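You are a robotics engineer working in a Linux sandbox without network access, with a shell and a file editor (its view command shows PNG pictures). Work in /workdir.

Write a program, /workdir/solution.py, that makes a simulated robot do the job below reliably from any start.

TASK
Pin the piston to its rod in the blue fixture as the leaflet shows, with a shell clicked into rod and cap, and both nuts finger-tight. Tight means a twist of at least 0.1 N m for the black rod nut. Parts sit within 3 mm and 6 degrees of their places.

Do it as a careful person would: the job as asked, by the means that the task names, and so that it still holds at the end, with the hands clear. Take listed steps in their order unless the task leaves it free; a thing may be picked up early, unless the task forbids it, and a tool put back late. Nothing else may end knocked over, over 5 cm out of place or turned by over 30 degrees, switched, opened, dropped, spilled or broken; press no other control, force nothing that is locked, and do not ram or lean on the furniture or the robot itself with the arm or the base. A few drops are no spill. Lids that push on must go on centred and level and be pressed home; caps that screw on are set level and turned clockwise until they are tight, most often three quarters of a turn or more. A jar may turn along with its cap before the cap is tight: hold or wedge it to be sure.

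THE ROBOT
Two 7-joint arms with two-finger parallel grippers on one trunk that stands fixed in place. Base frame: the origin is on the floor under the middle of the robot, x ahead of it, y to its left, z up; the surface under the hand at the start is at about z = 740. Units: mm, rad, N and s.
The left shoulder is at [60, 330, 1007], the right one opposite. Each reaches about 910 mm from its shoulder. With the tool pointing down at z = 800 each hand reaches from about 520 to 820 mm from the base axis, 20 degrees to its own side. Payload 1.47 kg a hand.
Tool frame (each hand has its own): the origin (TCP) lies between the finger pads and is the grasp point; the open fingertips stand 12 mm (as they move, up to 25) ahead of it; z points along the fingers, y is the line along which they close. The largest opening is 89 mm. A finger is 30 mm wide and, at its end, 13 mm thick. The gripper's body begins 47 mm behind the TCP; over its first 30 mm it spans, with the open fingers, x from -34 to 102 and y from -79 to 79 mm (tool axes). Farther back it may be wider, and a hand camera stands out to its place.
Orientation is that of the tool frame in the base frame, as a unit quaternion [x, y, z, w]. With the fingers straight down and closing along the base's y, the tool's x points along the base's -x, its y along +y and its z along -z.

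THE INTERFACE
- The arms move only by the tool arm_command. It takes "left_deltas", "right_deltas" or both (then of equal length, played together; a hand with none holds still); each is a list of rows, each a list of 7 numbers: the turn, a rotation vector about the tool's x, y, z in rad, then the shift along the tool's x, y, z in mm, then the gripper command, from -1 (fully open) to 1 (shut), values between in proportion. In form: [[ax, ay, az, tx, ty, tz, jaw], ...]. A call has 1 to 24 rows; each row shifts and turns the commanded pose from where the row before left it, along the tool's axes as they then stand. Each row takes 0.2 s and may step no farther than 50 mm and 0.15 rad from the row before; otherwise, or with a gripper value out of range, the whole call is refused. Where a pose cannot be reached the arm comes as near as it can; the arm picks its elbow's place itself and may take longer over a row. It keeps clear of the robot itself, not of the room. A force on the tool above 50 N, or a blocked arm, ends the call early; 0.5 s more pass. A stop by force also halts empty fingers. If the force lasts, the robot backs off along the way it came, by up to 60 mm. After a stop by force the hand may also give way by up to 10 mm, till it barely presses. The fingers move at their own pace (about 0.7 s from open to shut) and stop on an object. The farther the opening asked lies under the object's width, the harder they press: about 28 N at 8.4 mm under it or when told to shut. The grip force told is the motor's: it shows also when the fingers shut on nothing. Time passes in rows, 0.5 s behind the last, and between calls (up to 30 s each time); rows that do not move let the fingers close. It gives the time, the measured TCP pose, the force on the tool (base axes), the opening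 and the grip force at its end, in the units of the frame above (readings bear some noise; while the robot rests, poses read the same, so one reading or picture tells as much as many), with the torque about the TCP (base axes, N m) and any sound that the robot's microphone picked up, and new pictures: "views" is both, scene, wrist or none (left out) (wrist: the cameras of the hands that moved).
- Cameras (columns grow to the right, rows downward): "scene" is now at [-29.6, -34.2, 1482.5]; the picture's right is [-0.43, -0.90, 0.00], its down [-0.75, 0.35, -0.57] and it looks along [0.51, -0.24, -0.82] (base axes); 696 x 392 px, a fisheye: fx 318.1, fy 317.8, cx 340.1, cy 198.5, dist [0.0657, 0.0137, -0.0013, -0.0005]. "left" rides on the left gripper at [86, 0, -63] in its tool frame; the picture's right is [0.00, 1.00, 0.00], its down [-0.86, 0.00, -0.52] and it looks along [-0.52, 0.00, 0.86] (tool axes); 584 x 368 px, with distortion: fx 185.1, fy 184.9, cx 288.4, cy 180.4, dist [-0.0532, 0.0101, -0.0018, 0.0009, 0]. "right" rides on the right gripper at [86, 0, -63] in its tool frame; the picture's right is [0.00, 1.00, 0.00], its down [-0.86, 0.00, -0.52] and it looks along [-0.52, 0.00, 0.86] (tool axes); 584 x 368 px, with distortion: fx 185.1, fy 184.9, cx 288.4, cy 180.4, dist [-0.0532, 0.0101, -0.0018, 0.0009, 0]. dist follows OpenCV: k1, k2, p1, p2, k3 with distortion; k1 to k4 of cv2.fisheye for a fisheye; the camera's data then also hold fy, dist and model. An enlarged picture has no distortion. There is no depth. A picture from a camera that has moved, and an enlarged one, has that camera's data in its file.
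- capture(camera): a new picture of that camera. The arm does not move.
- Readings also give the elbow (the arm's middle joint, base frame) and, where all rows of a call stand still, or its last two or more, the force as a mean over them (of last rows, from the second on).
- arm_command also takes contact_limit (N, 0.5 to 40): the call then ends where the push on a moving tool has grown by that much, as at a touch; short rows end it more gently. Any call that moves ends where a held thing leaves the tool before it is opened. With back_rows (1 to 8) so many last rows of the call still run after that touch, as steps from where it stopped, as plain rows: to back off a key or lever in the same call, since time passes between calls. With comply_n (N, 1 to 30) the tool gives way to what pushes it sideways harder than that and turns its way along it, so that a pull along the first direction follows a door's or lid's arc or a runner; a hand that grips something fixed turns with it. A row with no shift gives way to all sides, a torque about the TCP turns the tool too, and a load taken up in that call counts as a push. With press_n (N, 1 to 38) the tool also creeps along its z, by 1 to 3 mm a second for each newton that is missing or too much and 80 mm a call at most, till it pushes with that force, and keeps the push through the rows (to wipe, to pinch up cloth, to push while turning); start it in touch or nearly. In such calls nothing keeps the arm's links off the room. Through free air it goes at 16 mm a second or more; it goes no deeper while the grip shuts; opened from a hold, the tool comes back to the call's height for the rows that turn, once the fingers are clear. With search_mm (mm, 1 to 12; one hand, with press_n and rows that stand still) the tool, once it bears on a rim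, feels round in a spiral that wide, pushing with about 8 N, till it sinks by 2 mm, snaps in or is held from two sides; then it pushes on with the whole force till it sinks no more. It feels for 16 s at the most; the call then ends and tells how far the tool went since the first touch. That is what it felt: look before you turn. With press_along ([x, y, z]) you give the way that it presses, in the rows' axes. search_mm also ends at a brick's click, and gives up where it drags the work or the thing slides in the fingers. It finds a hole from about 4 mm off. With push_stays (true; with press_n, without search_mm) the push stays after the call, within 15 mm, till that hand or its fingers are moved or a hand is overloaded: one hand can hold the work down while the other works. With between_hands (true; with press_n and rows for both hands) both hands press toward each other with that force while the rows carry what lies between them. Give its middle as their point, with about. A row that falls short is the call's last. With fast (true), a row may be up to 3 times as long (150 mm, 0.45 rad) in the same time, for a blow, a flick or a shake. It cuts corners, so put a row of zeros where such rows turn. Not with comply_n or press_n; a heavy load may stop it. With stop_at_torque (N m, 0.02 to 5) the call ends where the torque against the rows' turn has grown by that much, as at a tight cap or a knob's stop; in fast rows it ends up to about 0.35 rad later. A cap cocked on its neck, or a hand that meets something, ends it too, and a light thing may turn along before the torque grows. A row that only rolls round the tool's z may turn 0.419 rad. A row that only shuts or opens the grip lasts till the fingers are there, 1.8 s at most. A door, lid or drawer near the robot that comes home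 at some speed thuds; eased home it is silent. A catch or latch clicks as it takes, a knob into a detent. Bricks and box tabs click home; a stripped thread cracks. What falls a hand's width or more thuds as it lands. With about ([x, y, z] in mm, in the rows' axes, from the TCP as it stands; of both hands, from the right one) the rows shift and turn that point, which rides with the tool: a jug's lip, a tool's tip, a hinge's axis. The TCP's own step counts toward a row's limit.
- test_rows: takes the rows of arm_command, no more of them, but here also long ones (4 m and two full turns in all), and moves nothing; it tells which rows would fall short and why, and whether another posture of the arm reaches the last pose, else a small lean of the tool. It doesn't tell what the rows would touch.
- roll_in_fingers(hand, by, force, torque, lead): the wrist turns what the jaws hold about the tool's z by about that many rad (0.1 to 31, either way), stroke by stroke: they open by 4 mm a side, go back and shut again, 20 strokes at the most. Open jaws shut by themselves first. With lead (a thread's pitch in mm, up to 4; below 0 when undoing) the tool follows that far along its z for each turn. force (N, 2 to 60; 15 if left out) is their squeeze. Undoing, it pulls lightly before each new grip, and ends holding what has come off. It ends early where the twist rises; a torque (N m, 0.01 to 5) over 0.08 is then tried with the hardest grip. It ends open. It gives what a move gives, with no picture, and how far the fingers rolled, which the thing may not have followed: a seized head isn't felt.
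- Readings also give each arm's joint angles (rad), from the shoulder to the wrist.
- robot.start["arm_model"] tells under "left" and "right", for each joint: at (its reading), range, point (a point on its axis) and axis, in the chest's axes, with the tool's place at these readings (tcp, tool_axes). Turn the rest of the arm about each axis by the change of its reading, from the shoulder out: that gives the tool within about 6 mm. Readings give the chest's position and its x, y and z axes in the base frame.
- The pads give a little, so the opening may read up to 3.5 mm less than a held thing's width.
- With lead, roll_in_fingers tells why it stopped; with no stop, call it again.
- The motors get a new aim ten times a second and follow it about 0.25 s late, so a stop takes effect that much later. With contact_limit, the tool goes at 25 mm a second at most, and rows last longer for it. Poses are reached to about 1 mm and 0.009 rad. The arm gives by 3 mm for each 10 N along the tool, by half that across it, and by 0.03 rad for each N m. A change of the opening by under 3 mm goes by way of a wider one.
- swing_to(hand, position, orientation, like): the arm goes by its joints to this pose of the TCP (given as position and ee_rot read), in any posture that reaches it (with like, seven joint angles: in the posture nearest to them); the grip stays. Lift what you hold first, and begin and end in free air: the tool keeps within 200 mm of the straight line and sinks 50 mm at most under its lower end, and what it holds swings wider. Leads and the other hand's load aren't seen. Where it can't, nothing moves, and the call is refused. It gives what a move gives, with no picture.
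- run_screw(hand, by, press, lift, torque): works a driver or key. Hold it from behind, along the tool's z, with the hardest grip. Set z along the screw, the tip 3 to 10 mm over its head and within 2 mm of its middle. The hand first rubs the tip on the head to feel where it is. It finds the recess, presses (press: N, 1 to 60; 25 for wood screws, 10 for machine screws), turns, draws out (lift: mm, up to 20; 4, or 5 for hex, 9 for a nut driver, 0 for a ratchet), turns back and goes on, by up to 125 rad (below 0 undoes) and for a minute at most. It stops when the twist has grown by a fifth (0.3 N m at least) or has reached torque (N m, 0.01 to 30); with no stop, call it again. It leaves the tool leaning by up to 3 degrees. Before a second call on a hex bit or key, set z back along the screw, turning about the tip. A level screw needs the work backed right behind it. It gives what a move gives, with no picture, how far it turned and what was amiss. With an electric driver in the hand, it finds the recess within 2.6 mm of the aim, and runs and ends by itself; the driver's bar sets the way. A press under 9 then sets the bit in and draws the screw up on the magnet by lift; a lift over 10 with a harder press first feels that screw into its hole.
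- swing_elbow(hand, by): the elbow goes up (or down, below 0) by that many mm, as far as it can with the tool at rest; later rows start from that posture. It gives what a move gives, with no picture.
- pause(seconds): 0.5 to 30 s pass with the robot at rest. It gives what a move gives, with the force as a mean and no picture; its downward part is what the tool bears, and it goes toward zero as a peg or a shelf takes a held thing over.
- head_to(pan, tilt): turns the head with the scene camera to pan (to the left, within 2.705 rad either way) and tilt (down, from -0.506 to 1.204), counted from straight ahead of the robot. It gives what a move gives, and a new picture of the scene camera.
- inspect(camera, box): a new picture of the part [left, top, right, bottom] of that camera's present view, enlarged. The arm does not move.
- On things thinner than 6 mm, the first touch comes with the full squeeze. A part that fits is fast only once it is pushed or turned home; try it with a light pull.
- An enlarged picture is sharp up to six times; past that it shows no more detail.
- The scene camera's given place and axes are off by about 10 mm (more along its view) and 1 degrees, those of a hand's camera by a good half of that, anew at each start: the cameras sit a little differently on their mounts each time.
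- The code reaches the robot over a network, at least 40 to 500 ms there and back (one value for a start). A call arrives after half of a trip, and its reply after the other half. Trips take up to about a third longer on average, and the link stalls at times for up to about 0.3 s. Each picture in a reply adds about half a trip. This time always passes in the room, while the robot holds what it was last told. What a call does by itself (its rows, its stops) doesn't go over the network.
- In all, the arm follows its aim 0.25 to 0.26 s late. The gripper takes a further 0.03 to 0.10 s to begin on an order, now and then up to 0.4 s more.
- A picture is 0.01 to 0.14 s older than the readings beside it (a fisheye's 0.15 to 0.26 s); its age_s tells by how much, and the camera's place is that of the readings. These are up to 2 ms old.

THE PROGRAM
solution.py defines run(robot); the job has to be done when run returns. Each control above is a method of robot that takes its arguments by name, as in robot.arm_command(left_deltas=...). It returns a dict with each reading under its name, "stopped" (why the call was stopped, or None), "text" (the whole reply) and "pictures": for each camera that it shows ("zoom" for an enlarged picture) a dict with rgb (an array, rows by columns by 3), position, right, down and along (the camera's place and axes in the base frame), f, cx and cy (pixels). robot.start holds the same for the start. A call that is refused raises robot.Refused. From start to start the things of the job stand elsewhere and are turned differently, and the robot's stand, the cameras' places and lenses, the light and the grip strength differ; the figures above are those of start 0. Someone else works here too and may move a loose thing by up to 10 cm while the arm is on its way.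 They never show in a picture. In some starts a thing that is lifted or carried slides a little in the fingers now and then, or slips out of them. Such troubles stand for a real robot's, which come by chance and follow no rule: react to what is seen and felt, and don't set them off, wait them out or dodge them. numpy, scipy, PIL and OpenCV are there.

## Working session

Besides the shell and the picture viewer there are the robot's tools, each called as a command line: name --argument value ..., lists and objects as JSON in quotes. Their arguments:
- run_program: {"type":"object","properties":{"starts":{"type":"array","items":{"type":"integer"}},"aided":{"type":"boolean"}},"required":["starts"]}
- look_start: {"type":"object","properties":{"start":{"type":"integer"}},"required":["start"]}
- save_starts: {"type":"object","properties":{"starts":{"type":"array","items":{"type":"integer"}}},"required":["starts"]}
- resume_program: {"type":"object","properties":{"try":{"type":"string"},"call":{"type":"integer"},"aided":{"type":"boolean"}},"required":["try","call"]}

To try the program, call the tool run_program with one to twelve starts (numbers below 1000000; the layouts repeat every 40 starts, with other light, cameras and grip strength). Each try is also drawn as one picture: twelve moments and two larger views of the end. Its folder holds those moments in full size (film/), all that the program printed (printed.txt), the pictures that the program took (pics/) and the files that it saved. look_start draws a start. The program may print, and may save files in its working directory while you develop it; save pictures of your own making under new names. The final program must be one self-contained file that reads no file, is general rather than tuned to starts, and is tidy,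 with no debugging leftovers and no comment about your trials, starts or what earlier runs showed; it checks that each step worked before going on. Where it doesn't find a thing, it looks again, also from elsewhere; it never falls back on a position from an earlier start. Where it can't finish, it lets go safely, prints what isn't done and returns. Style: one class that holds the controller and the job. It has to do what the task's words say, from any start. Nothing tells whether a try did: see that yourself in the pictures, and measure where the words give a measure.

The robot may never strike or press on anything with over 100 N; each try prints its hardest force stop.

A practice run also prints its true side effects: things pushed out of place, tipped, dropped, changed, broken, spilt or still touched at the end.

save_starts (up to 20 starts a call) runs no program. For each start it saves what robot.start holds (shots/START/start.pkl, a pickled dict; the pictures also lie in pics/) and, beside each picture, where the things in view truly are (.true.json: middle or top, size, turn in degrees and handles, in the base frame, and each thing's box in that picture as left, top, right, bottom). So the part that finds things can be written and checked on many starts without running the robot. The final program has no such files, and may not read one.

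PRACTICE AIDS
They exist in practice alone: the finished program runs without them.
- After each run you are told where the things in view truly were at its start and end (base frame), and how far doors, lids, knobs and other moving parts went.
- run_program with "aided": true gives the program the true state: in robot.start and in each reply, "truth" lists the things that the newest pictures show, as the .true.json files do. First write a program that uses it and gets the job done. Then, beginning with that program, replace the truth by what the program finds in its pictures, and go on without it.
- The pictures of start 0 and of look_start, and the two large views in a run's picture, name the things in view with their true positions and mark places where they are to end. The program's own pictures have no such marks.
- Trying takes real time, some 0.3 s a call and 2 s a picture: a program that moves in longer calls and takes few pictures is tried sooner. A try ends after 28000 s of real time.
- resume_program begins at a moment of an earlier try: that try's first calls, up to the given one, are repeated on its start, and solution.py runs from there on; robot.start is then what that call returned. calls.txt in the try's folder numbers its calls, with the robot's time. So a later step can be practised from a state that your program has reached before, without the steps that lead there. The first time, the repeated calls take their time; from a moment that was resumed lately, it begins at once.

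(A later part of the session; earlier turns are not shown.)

```bash
cd /workdir; wc -l src/*.py; cat src/g_steps.py
```

```text
   236 src/a_geometry.py
   267 src/b_models.py
   325 src/c_vision.py
   135 src/d_arm.py
   544 src/e_job.py
   351 src/f_handling.py
   270 src/g_steps.py
    57 src/h_whole.py
     4 src/z_run.py
  2189 total

    # ------------------------------------------------------------ fitting parts

    def placed(self, place):
        """The part that has been brought to a place, if any."""
        return next((part for part in self.parts if part.place == place), None)

    def spare(self, name):
        """A loose part of that name, if possible one that is in sight."""
        return min((part for part in self.loose(seen=False) if part.name == name), key=lambda part: part.pose is None)

    def fetch(self, part, place, path, grips=None, host=None):
        """Clears a path of loose things and brings the part to its start."""
        paths = np.array([path])
        for other in [other for other in self.loose() if other not in (part, host) and
                      clearance(densify(paths, 15), part.kind.boxes, gather([(other.kind.boxes, other.pose)])).min() < 8]:
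            self.clear_away(other)
        if part.place:
            self.take_back(part, path, grips)
        else:
            self.bring(part, paths, grips)
        self.check_grip()
        try:
            self.carry(paths)
        finally:
            if norm((self.load() - path[0])[:2, 3]) < 20:   # should it slip here, it may fall into its place
                part.place, part.pose = place, path[-1]
        self.check_grip()

    def insert(self, pose, along, mouth, enough):
        """Slides the held part along a direction to within enough of a pose.

        Where it meets the rim at the mouth, so far before that pose, it is tried again a little aside.
        """
        def left():
            return (pose - self.load())[:3, 3] @ along

        for up, aside in 1.4 * np.array([(0, 0), (1, 0), (-1, 0), (0, 1), (0, -1), (1, 1), (1, -1), (-1, 1), (-1, -1)]):
            target = frame(up * np.cross(along, pose[:3, Y]) + aside * pose[:3, Y]) @ pose
            self.glide(self.aim(frame(-(mouth + 4) * along) @ target))
            if self.feel(self.aim(target), 5) and enough < left() < mouth - 4:
                self.feel(self.aim(target), 12)
            if left() < enough:
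                return
            self.move(frame((left() - mouth - 4) * along) @ self.aimed, step=5)
            self.check_load()
            self.check_grip()
        raise RuntimeError(f'the {self.held.name} does not go in')

    def confirm(self, part, spread, moves):
        """Gives the pose of a part that was brought to its place; if it is not there, it counts as loose again."""
        seen = self.measure(part, spread, moves)
        if seen.share < 0.65:
            part.pose, part.place, self.surveyed = None, None, False
            raise RuntimeError(f'the {part.name} is not where it was set')
        return seen.pose

    def sits(self, part, seat):
        """Whether a look shows the part on its seat; it is sought all along its way in."""
        if not part.place:
            return False
        way_in, spread, limits = SEATS[part.name]
        stances = [(azimuth, tilt, distance) for distance in (210, 260) for tilt in (45, 30) for azimuth in (0, -25)]
        self.face(apply(seat, part.kind.middle), stances)
        part.pose = seat
        part.pose = self.confirm(part, spread, densify(np.array([[np.eye(4), shift(*way_in)]]), 7)[0])
        error = abs(untwist(inv(seat) @ part.pose))
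        return (np.r_[error[:3], np.degrees(error[3:])] < limits).all()

    def leave(self, part, seat):
        """Lets go of the part and makes sure that it sits."""
        self.release()
        self.back_off()
        if not self.sits(part, seat):
            raise RuntimeError(f'the {part.name} does not sit right')

    def join(self, host, part, pose):
        host.kind = joined(host.kind, part.kind, pose)
        self.parts.remove(part)

    # ------------------------------------------------------------ the leaflet's steps

    def make_room(self):
        """Moves aside the parts that could hardly be got at once the rod stands in the fixture."""
        loose = self.loose()
        self.parts += [Record(kind=part.kind, pose=self.bench @ seat) for part, seat in
                       ((self.piston, PISTON_SEAT), (self.rod, ROD_SEAT))]
        costs = [self.options(part, lowering(part.pose[None]), part.kind.grips, True, loose).cost for part in loose]
        del self.parts[-2:]
        for part, cost in zip(loose, costs):
            if part.name in ('cap', 'shell', 'nut') and (cost < 11).sum() < 3:
                self.clear_away(part)
                self.survey()

    def seat_piston(self):
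        piston, seat = self.piston, self.bench @ PISTON_SEAT
        if self.sits(piston, seat):
            return
        self.fetch(piston, 'at the stop', [seat @ shift(-75, 0, 42), seat @ shift(-62, 0, 2), seat @ shift(-1, 0, 1.5)])
        self.move(self.aim(seat @ shift(-62, 0, 2)), step=15)
        self.glide(self.aim(seat @ shift(-35, 0, 1.8)))
        self.feel(self.aim(seat @ shift(-5, 0, 1.8)), 12, step=4)
        self.feel(shift(z=-5) @ self.aimed, 3, step=1)
        self.feel(shift(x=12) @ self.aimed, 8, step=1)
        if offset(self.load(), seat)[0] > 6:
            raise RuntimeError('the piston does not come to its stop')
        self.leave(piston, seat)

    def seat_rod(self):
        rod, seat = self.rod, self.bench @ ROD_SEAT
        if self.sits(rod, seat):
            return
        if self.mishaps and not rod.place:
            self.seat_piston()
        self.fetch(rod, 'on the arms', [seat @ shift(-50, 0, 52), seat @ shift(0, 0, 45), seat])
        self.move(self.aim(seat @ shift(0, 0, 45)), step=15)
        x, y, _ = apply(inv(seat), self.piston.pose[:3, 3])
        for aside in (0, 1.3, -1.3, 2.6, -2.6):
            lean = turn(Y, -np.degrees((x + aside) / ROD_LENGTH))
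            self.glide(self.aim(seat @ shift(0, y / 2, 32) @ lean))
            if not self.feel(self.aim(seat @ shift(0, y / 2, 14) @ lean), 4):
                break
        self.feel(self.aim(seat @ shift(0, y / 2, -4) @ lean), 6)
        if offset(self.load(), seat)[0] > 3:
            self.check_load()
        if offset(self.load(), seat)[0] > 5:
            raise RuntimeError('the rod does not go down between the bosses')
        self.leave(rod, seat)

    def pin_seat(self):
        return frame(apply(self.piston.pose @ inv(PISTON_SEAT), PIN_SEAT[:3, 3]), self.bench[:3, :3])

    def seat_pin(self):
        pin, seat = self.pin, self.pin_seat() @ shift(-24)
        if self.sits(pin, seat):
            return
        self.fetch(pin, 'in the bore', [seat @ shift(-63, 0, 20), seat @ shift(-48), seat @ shift(-1)], 'end')
        self.move(self.aim(seat @ shift(-48)), step=15)
        self.insert(seat, seat[:3, X], mouth=34, enough=5)
        self.leave(pin, seat)

    def push_pin(self):
        pin, seat = self.pin, self.pin_seat()
        push = self.approach(pin, [pin.pose @ shift(-12), seat @ shift(-6.5)], pin_pushes())
        self.glide(self.way_out[0])
        self.way_out.append(self.way_out[0] @ shift(z=-STANDOFF))
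        self.feel(seat @ shift(6.5) @ push, 15)
        pushed = self.tool() @ inv(push)
        self.back_off()
        if apply(inv(seat), pushed[:3, 3])[X] < -4.5:
            raise RuntimeError('the pin does not go home')
        pin.pose = seat

    def set_shell(self, host, spread):
        shell, below = self.spare('shell'), host.pose
        self.fetch(shell, host.name, [below @ shift(z=70), below @ shift(z=6.5)], 'edges', host)
        host.pose = below
        self.locate(host, spread)
        self.glide(self.aim(host.pose @ shift(z=15)))
        self.snapped = False
        self.feel(self.aim(host.pose), 3, step=1)
        if offset(self.load(), host.pose)[0] > 12:
            raise RuntimeError(f'the shell does not go into the {host.name}')
        self.release()
        self.back_off()

    def click_shell(self, host, spread):
        """Sets a shell into the hollow of the rod or the cap and presses it home with the shut fingertips."""
        if not self.placed(host.name):
            self.set_shell(host, spread)
        shell = self.placed(host.name)
        shell.pose = host.pose @ shift(z=1)
        press = self.approach(shell, lowering(host.pose[None])[0], presses(SHELL_DEPTH))
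        self.locate(host, spread)
        shell.pose = host.pose @ shift(z=1)
        self.confirm(shell, (1, 1, 1, 5, 1, 1), [np.eye(4)])
        for force in (5, 8, 14, 20, 8, 30):
            self.glide(host.pose @ shift(z=8) @ press)
            self.feel(host.pose @ shift(z=-5 - force / 3) @ press, force)
            self.move(*self.way_out, step=15)
            self.locate(host, spread)
            if self.snapped:
                self.join(host, shell, np.eye(4))
                return
        raise RuntimeError(f'the shell has not clicked into the {host.name}')

    def line_rod(self):
        self.click_shell(self.rod, HUNG)

    def line_cap(self):
        cap = self.cap
        if cap.pose is None:
            raise RuntimeError('the cap is not to be seen')
        if not self.placed(cap.name):
            shell = self.spare('shell')
            edges = [grip for grip in shell.kind.grips if grip.name == 'edges']
            costs = [self.options(shell, lowering(shift(z=height) @ cap.pose[None]), grips).cost.min()
                     for height, grips in ((6.5, edges), (0, presses(SHELL_DEPTH)))]
            if cap.pose[Z, Z] < 0.9 or max(costs) > 12:
                self.clear_away(cap)
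                self.survey()
        self.click_shell(cap, ON_TABLE)

    def seat_cap(self):
        cap, rod = self.cap, self.rod
        if not self.sits(cap, rod.pose @ OVERTURNED):
            self.fetch(cap, 'on the studs', [shift(z=60) @ rod.pose @ OVERTURNED, rod.pose @ OVERTURNED])
            self.locate(rod, HUNG)
            self.insert(shift(z=-4) @ rod.pose @ OVERTURNED, -rod.pose[:3, Z], mouth=STUD_LENGTH + 4, enough=6.5)
            self.leave(cap, rod.pose @ OVERTURNED)
        self.join(rod, cap, OVERTURNED)

    def nut_seat(self, stud):
        return self.rod.pose @ shift(0, STUD_SPREAD if stud == 'left' else -STUD_SPREAD, CAP_HEIGHT)

    def set_nut(self, stud):
        """Slips a nut over the stud's tip, down to where the thread begins."""
        nut = self.spare('nut')
        self.fetch(nut, stud, [self.nut_seat(stud) @ shift(z=height) for height in (LIFT, THREAD)], 'flats')
        self.locate(self.rod, HUNG)
        start = self.nut_seat(stud) @ shift(z=THREAD)
        self.glide(self.aim(start @ shift(z=10)))
        self.feel(self.aim(start @ shift(z=-4)), 2, step=1)
        if (self.load() - start)[Z, 3] > 2:
            self.press((0, 0, -1), 4, 0.6, search_mm=4)
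            if (self.load() - start)[Z, 3] > 2.5:
                raise RuntimeError(f'the nut does not go onto the {stud} stud')
        self.release()
        self.back_off()
        nut.pose = start

    def settle_nut(self, stud):
        """Taps the stud's tip, so that a nut that has come to lie on it askew slides down."""
        tip = self.nut_seat(stud) @ shift(z=STUD_LENGTH - CAP_HEIGHT)
        press = self.approach(self.placed(stud), lowering(tip[None])[0], presses(0))
        self.feel(tip @ press, 3)
        self.back_off()

    def nut_height(self, stud):
        """How high the nut on this stud is seen above the cap."""
        moves = [shift(z=height) @ turn(Z, angle) for height in (0, -4, 4) for angle in (0, 20, 40)]
        return (self.confirm(self.placed(stud), (0.7, 0.7, 2, 0.3, 0.3, 20), moves) - self.nut_seat(stud))[Z, 3]

    def screw_nut(self, stud):
        """Runs a nut down its stud until the twist at the wrist shows that it is tight."""
        if not self.placed(stud):
            self.set_nut(stud)
        elif self.mishaps:
            self.settle_nut(stud)
        nut, seat = self.placed(stud), self.nut_seat(stud)
        flats = [grip for grip in nut.kind.grips if grip.name == 'flats']
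        grip = self.approach(nut, lowering(nut.pose[None])[0], flats)
        height = self.nut_height(stud)
        if abs(height - (nut.pose - seat)[Z, 3]) < 2.5:
            height = (nut.pose - seat)[Z, 3]
        self.glide(seat @ shift(z=height + 12) @ grip)
        for _ in range(6):
            if self.feel(seat @ shift(z=height) @ grip, 5):
                raise RuntimeError(f'the fingers met something on their way to the {stud} nut')
            self.act('roll_in_fingers', hand='right', by=min(18, (height + 1) * 2 * np.pi / PITCH), lead=PITCH,
                     torque=TIGHT)
            height = max(0.0, height - self.reply['fingers rolled'] * PITCH / (2 * np.pi))
            nut.pose, report = seat @ shift(z=height), self.reply['text']
            if 'stopped' in report:
                break
        self.set_gap(24)
        self.back_off()
        if self.nut_height(stud) > 2.5 or 'rose to the torque' not in report:
            raise RuntimeError(f'the {stud} nut is not tight')
        nut.pose = seat
```

```bash
cd /workdir; cat src/f_handling.py
```

```text
    # ------------------------------------------------------------ choosing grips

    @staticmethod
    def cramp(ways, gaps, fixed, least):
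        """The cost of the hand's nearness to things along each way, at its opening; infinite where it would touch."""
        cost = np.full(len(ways), np.inf)
        table, others = (Record(pose=fixed.pose[some], half=fixed.half[some]) for some in (np.s_[:1], np.s_[1:]))
        for gap in np.unique(gaps):
            hand, left = hand_boxes(gap), np.flatnonzero(gaps == gap)
            left = left[clearance(ways[left], hand, table, far=2).min(1) > least]
            left = left[clearance(ways[left, 0], hand, others, far=2) > least]
            if len(left):
                room = clearance(densify(ways[left], 14), hand, others, far=10).min(1)
                cost[left] = np.where(room > least, 3 * (1 - room / 10) ** 2, np.inf)
        return cost

    def options(self, part, paths, grips, picking=False, ignoring=(), least=1.0, near=None):
        """For each path and each grip, the cheapest way of the tool, with its cost and its first joint angles.

        A path leads the part from free air to where it rests; for picking it is run backward. Postures are
        preferred that lie near the given joint angles, a set for each grip, or else near the present ones.
        """
        fixed = self.obstacles(without=[part, *ignoring])
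        holds = part.kind.symmetry @ np.array([grip.pose for grip in grips])[:, None]
        ways = paths[:, None, None, ::-1] @ holds[:, :, None]
        shape, ways = ways.shape[:3], ways.reshape(-1, *paths.shape[1:])
        ways = np.concatenate([ways[:, :1] @ shift(z=-STANDOFF), ways], 1)
        cost, widths, openings = (np.broadcast_to(column[:, None], shape).flatten() for column in
                                  np.array([(grip.cost, grip.width, grip.opening) for grip in grips]).T)
        cost += self.cramp(ways[:, 1::-1], openings, fixed, least)
        good = np.isfinite(cost)
        cost[good] += self.cramp(ways[good, 1:], widths[good], fixed, least)
        good, joints = np.isfinite(cost), np.zeros((len(ways), 7))
        ways = ways if picking else ways[:, ::-1]
        near = np.broadcast_to(self.joints() if near is None else near[:, None], (*shape, 7)).reshape(-1, 7)
        if good.any():
            effort, joints[good] = best_postures(self.arm, ways[good], fixed, near[good], 0.05 * least)
            cost[good] += effort
        best = cost.reshape(shape).argmin(2) + np.arange(0, len(ways), shape[2]).reshape(shape[:2])
        return Record(cost=cost[best], ways=ways[best], joints=joints[best])

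    def free_spots(self, part, for_long=False):
        """Places on the mat where the part can be laid down with room for the hand, the best first."""
        spots = apply(self.bench, [(x, y, 20) for x in range(-230, 41, 15) for y in range(-140, 181, 15)])
        fixed = gather([(self.obstacles(without=[part]), np.eye(4))] + [(LANE, self.bench)] * for_long)
        room = point_distance(spots, Record(pose=fixed.pose[1:], half=fixed.half[1:])).min(1)
        merit = np.minimum(room, part.kind.size / 2 + 45) - 0.08 * norm(spots - (480, -270, TABLE), axis=1)
        for _ in range(4):
            spot = spots[merit.argmax()]
            merit[norm(spots - spot, axis=1) < 60] = -np.inf
            yield frame((*spot[:2], self.bench[Z, 3]))

    def layings(self, part, spot, rests):
        """Paths that lay the part down at the spot, clear of other things."""
        kind = part.kind
        poses = np.array([spot @ turn(Z, yaw) @ shift(*-apply(rest, kind.middle)[:2]) @ rest
                          for rest in rests for yaw in headings(kind, rest, 30)])
        poses = poses[clearance(shift(z=12) @ poses, kind.boxes, self.obstacles(without=[part])) > 10]
        return lowering(poses)

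    def regrip_places(self, part):
        """Sets of paths that put the part down for another grip; for the pin, its own holder comes first."""
        if part is self.pin:
            yield lowering((self.bench @ PIN_REST)[None])
        yield from filter(len, (self.layings(part, spot, part.kind.rests) for spot in self.free_spots(part)))

    def plan(self, part, paths, grips, ignoring=()):
        """How to pick the part up, and where to lay it down first if that grip is not among those that serve a path."""
        every = part.kind.grips
        puts = self.options(part, paths, every, False, ignoring)
        direct = np.where([grips in (None, grip.name) for grip in every], puts.cost.min(0), np.inf)
        near = np.where(np.isfinite(direct)[:, None], puts.joints[puts.cost.argmin(0), range(len(every))], self.joints())
        picks = self.options(part, lowering(part.pose[None]), every, True, ignoring, near=near)
        if np.isinf(picks.cost).all() or np.isinf(direct).all():
            return None
        total, laying = picks.cost[0] + direct, None
        for layings in self.regrip_places(part) if total.min() > 14 else ():
            there, ahead = self.options(part, layings, every).cost, direct
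            for _ in range(2):
                onward = there + (there + ahead).min(1, keepdims=True) + 3
                ahead = np.minimum(direct, onward.min(0))
            totals = picks.cost + onward
            if totals.min() < total.min():
                total, laying = totals.min(0), layings[totals.min(1).argmin()]
            if total.min() < 22:
                break
        best = total.argmin()
        return Record(cost=total[best], grip=every[best], way=picks.ways[0, best], joints=picks.joints[0, best],
                      laying=laying, put=puts.ways[puts.cost[:, best].argmin(), best]) if np.isfinite(total[best]) else None

    def in_the_way(self, part, paths, grips):
        """The loose part that most hinders bringing this one along a path; None if no loose part is to blame."""
        loose = [other for other in self.loose() if other is not part]
        plan = self.plan(part, paths, grips, loose)
        if not plan or not loose:
            return None
        poses = np.concatenate([densify(way[None], 15)[0] for way in (plan.way, plan.put)])
        hand = hand_boxes(plan.grip.opening)
        return min(loose, key=lambda other: clearance(poses, hand, gather([(other.kind.boxes, other.pose)])).min())

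    # ------------------------------------------------------------ handling parts

    def aim(self, pose):
        """Where the tool must be for the held part to have this pose."""
        return pose @ inv(self.held.in_hand)

    def load(self):
        """Where the held part is."""
        return self.tool() @ self.held.in_hand

    def locate(self, part, spread, within=8, share=0.55):
        """Brings the pose of a part that is not in the hand up to date."""
        seen = self.measure(part, spread)
        if seen.share < share or offset(seen.pose, part.pose)[0] > within:
            raise RuntimeError(f'the {part.name} is not where it should be')
        part.pose = seen.pose

    def grasp(self, part, grip):
        """Goes in from the standoff and shuts the fingers on the part."""
        aim = part.pose @ grip.pose
        self.way_out = [aim @ shift(z=-STANDOFF)]
        self.glide(aim @ shift(z=-35))
        if self.feel(aim @ shift(z=-3), 5, step=5) or self.feel(aim, 5):
            if offset(self.tool(), aim)[0] > 3:
                raise RuntimeError(f'the fingers met something on their way to the {part.name}')
            self.move(shift(z=1) @ self.aimed)
        self.set_gap(0)
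        if not -4.5 < self.gap() - grip.width < 3:
            self.set_gap(grip.opening)
            raise RuntimeError(f'the fingers missed the {part.name}')
        error = untwist(inv(self.tool()) @ aim) * (1, 0, 1, 0, 1, 0)
        self.held, self.grip, part.in_hand, self.way_out = part, grip, twist(error) @ inv(grip.pose), []

    def pick(self, part, plan):
        """Takes a close look at the part, grips it and lifts it."""
        part.pose, self.grip = plan.way[1] @ inv(plan.grip.pose), plan.grip
        self.set_gap(plan.grip.opening)
        self.travel(plan.way[0], plan.joints)
        self.locate(part, ON_TABLE)
        self.grasp(part, plan.grip)
        self.move(*self.aimed @ inv(plan.way[1]) @ plan.way[2:], step=15)
        self.check_load()

    def take_back(self, part, path, grips):
        """Draws a part that does not sit right out of its place, along the path by which it came."""
        offered = [grip for grip in part.kind.grips if grips in (None, grip.name)]
        picks = self.options(part, np.array([[*path[:-1], part.pose]]), offered, picking=True)
        best = picks.cost.argmin()
        if np.isinf(picks.cost[0, best]):
            raise RuntimeError(f'the fingers cannot get at the {part.name}')
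        self.pick(part, Record(grip=offered[best], way=picks.ways[0, best], joints=picks.joints[0, best]))

    def approach(self, part, path, grips):
        """Brings the empty hand to the start of a part's path with the easiest of the grips, and gives that grip."""
        ways = self.options(part, np.array([path]), grips)
        best = ways.cost.argmin()
        if np.isinf(ways.cost[0, best]):
            raise RuntimeError(f'the fingers cannot get at the {part.name}')
        start = ways.ways[0, best, 0]
        self.set_gap(grips[best].opening)
        self.travel(start, ways.joints[0, best])
        self.way_out = [start]
        return inv(path[0]) @ start

    def distrust_grip(self):
        """Makes the grip that was last chosen, and those like it, less likely to be chosen again."""
        for kind in {id(part.kind): part.kind for part in self.parts}.values():
            if any(grip is self.grip for grip in kind.grips):
                for grip in kind.grips:
                    grip.cost += 1.5 * any(offset(grip.pose, like)[1] < 12 for like in kind.symmetry @ self.grip.pose)

    def check_load(self):
        """Measures how the part lies in the hand; gives how far (mm, degrees) that is from what was thought."""
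        part, before = self.held, self.held.in_hand
        near = [turn(Y, angle) for angle in (0, -4, 4, -9, 9)]
        seen = self.measure(part, IN_HAND, near)
        if seen.share < 0.65:
            far = [frame(depth * CAMERA[:3, Z]) @ turn(Y, angle)
                   for depth in range(-16, 41, 8) for angle in range(-90, 91, 10)]
            part.in_hand = self.measure(part, IN_HAND, far, reach=40).in_hand
            seen = max(seen, self.measure(part, IN_HAND, near), key=lambda result: result.share)
        part.in_hand = seen.in_hand if seen.share > 0.5 else before
        if seen.share <= 0.5:
            raise RuntimeError(f'the {part.name} does not show in the hand')
        return offset(before, part.in_hand)

    def carry(self, paths):
        """Carries the held part to the start of the easiest of the paths, and gives that path."""
        part = self.held
        for _ in range(3):
            grip = Record(**{**vars(self.grip), 'pose': inv(part.in_hand), 'cost': 0.0})
            puts = self.options(part, paths, [grip], least=-1)
            best = puts.cost.argmin()
            if np.isinf(puts.cost[best]):
                break
            part.in_hand = inv(puts.ways[best, 0, 0]) @ paths[best, 0]
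            self.travel(puts.ways[best, 0, 0], puts.joints[best, 0])
            if max(self.check_load()) < 3:
                self.way_out = [self.aim(pose) for pose in paths[best, -2::-1]]
                return paths[best]
        raise RuntimeError(f'the {part.name} lies badly in the hand')

    def check_grip(self):
        """Makes sure that the held part has not slid so far that it could not be worked with."""
        holds = self.held.kind.symmetry @ self.grip.pose
        distance, angle = min((offset(inv(self.held.in_hand), hold) for hold in holds), key=sum)
        if distance > 7 or angle > 35:
            raise RuntimeError(f'the {self.held.name} has slid in the fingers')

    def release(self):
        self.held.pose, self.held = self.load(), None
        self.way_out = [self.aimed @ shift(z=-STANDOFF)]
        self.set_gap(self.grip.opening)

    def back_off(self):
        way, self.way_out = self.way_out, []
        if way:
            self.move(*way, step=15)

    def set_down(self, paths):
        part, place = self.held, self.carry(paths)[-1]
        if self.feel(self.aim(shift(z=6) @ place), 5, step=5):
            raise RuntimeError(f'something lies where the {part.name} was to be laid')
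        self.feel(self.aim(shift(z=-4) @ place), 2, step=1)
        self.release()
        part.pose = place
        self.back_off()

    def bring(self, part, paths, grips=None, nested=False):
        """Gets the part into the hand with a grip that serves one of the paths, regripping on the table as needed."""
        for _ in range(6):
            if part.pose is None:
                raise RuntimeError(f'the {part.name} is not to be seen')
            plan = self.plan(part, paths, grips)
            if plan:
                self.pick(part, plan)
                if plan.laying is None:
                    return
                self.set_down(plan.laying[None])
            elif nested:
                break
            elif part.pose[Z, :3] @ part.kind.rests[0][Z, :3] > 0.9 or not self.tip_over(part):
                other = self.in_the_way(part, paths, grips)
                if other:
                    self.clear_away(other)
                else:
                    self.shove(part)
            self.survey()
        raise RuntimeError(f'the {part.name} cannot be gripped as it must be')

    def clear_away(self, part, nested=True):
        """Lays the part, right side up, where there is room."""
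        for spot in self.free_spots(part, for_long=True):
            paths = self.layings(part, spot, part.kind.rests[:1])
            if len(paths):
                self.bring(part, paths, nested=nested)
                self.set_down(paths)
                return
        raise RuntimeError(f'there is no room to lay the {part.name} down')

    def tip_over(self, part):
        """Lets go of a fallen part just above the table, as nearly right side up as the hand can hold it."""
        kind, spot = part.kind, next(self.free_spots(part))
        picks = self.options(part, lowering(part.pose[None]), kind.grips, picking=True)
        usable = np.flatnonzero(np.isfinite(picks.cost[0]))
        for lean, height in ((0, 7), (25, 7), (40, 7), (25, 14), (40, 14), (55, 7), (55, 14), (100, 7), (100, 14)):
            rests = [resting(kind.shape, turn(axis, lean) @ kind.rests[0], height) for axis in (X, Y)]
            paths = self.layings(part, spot, rests)
            if len(usable) and len(paths):
                cost = picks.cost[0, usable] + self.options(part, paths, [kind.grips[i] for i in usable]).cost.min(0)
                best = usable[cost.argmin()]
                if np.isfinite(cost.min()):
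                    self.pick(part, Record(grip=kind.grips[best], way=picks.ways[0, best], joints=picks.joints[0, best]))
                    self.set_down(paths)
                    return True
        return False

    def shoves(self, part, count=12000):
        """Ways, drawn by chance, in which the shut fingertips come down beside a part and push it; with their costs."""
        fixed, body = self.obstacles(without=[part]), gather([(part.kind.boxes, part.pose)])
        middle, size = apply(part.pose, part.kind.middle), part.kind.size
        courses, backs, asides, *leans = self.random.uniform((0, 10, -0.4 * size, 0, -30, -30),
                                                             (360, size / 2 + 22, 0.4 * size, 360, 45, 30), (count, 6)).T
        lanes = np.array([shift(*middle[:2], TABLE + 3.5) @ turn(Z, course) for course in courses])
        starts = np.array([on_tiptoe(apply(lane, (-back, aside, 0)), *lean)
                           for lane, back, aside, *lean in zip(lanes, backs, asides, *leans)])
        moves = np.array([[frame(length * lane[:3, X]) for length in (20, 50, 70)] for lane in lanes])
        ends = moves[:, 2] @ starts
        ways = np.stack([starts @ shift(z=-STANDOFF), starts, ends, ends @ shift(z=-STANDOFF)], 1)
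        good = clearance(moves[:, 0] @ starts, hand_boxes(0), body, far=1) < -4
        good[good] = clearance(densify(ways[good, :2], 12), hand_boxes(0), body, far=3).min(1) > 2
        good[good] = clearance(shift(z=5) @ moves[good, :2] @ part.pose, part.kind.boxes, fixed, far=3).min(1) > 2
        cost = 0.2 * norm(middle + moves[:, 1, :3, 3] - apply(self.bench, OVER_MAT), axis=1) + 25 * abs(asides) / size
        return ways[good], cost[good] + self.cramp(ways[good], np.zeros(good.sum()), fixed, 1)

    def shove(self, part):
        """Pushes a part that cannot be gripped where it lies into the open."""
        ways, cost = self.shoves(part)
        order = np.argsort(cost)[:min(300, np.isfinite(cost).sum())]
        if len(order):
            effort, joints = best_postures(self.arm, ways[order], self.obstacles(without=[part]), self.joints())
            cost = cost[order] + effort
        if not np.isfinite(cost).any():
            raise RuntimeError(f'the fingers cannot get at the {part.name}')
        above, start, end, _ = ways[order[cost.argmin()]]
        self.set_gap(0)
        self.travel(above, joints[cost.argmin()])
        self.way_out = [above]
        self.glide(start @ shift(z=-35))
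        if not self.feel(start, 4, step=4):
            self.feel(end, 15, step=4)
        self.way_out = [self.aimed @ shift(z=-STANDOFF)]
        self.back_off()

    def set_down_by_touch(self):
        """Lowers a part whose pose in the hand is not known onto a free spot, and lets go where it touches."""
        part, spot = self.held, next(self.free_spots(self.held))
        poses = np.array([shift(z=part.kind.size + 40) @ spot @ hand_axes(azimuth, tilt)
                          for azimuth in range(0, 360, 30) for tilt in (0, 20)])
        ways = np.stack([poses, shift(z=-part.kind.size) @ poses], 1)
        cost, joints = best_postures(self.arm, ways, self.obstacles(), self.joints())
        above = poses[cost.argmin()]
        self.travel(above, joints[cost.argmin()])
        self.feel(shift(z=-part.kind.size - 12) @ above, 3, step=4)
        self.release()
        part.pose, self.surveyed, self.way_out = None, False, [above]
        self.back_off()

    def recover(self):
        """Frees the hand after a step has gone wrong; what it still holds is laid down."""
        part, self.held = self.held, None
        if part:
            self.set_gap(0)
            if self.gap() > 2:
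                self.held, part.place = part, None
                if self.gap() < self.grip.width - 4.5:
                    self.grip = Record(**{**vars(self.grip), 'width': self.gap() + 1})
            elif not part.place:
                part.pose, self.surveyed = None, False
        self.back_off()
        if self.held:
            try:
                self.check_load()
                spots = self.free_spots(part)
                self.set_down(np.concatenate([self.layings(part, spot, part.kind.rests) for spot in spots]))
            except RuntimeError:
                if not self.held or self.gap() < self.grip.width - 4.5:
                    raise
                self.back_off()
                self.set_down_by_touch()
```

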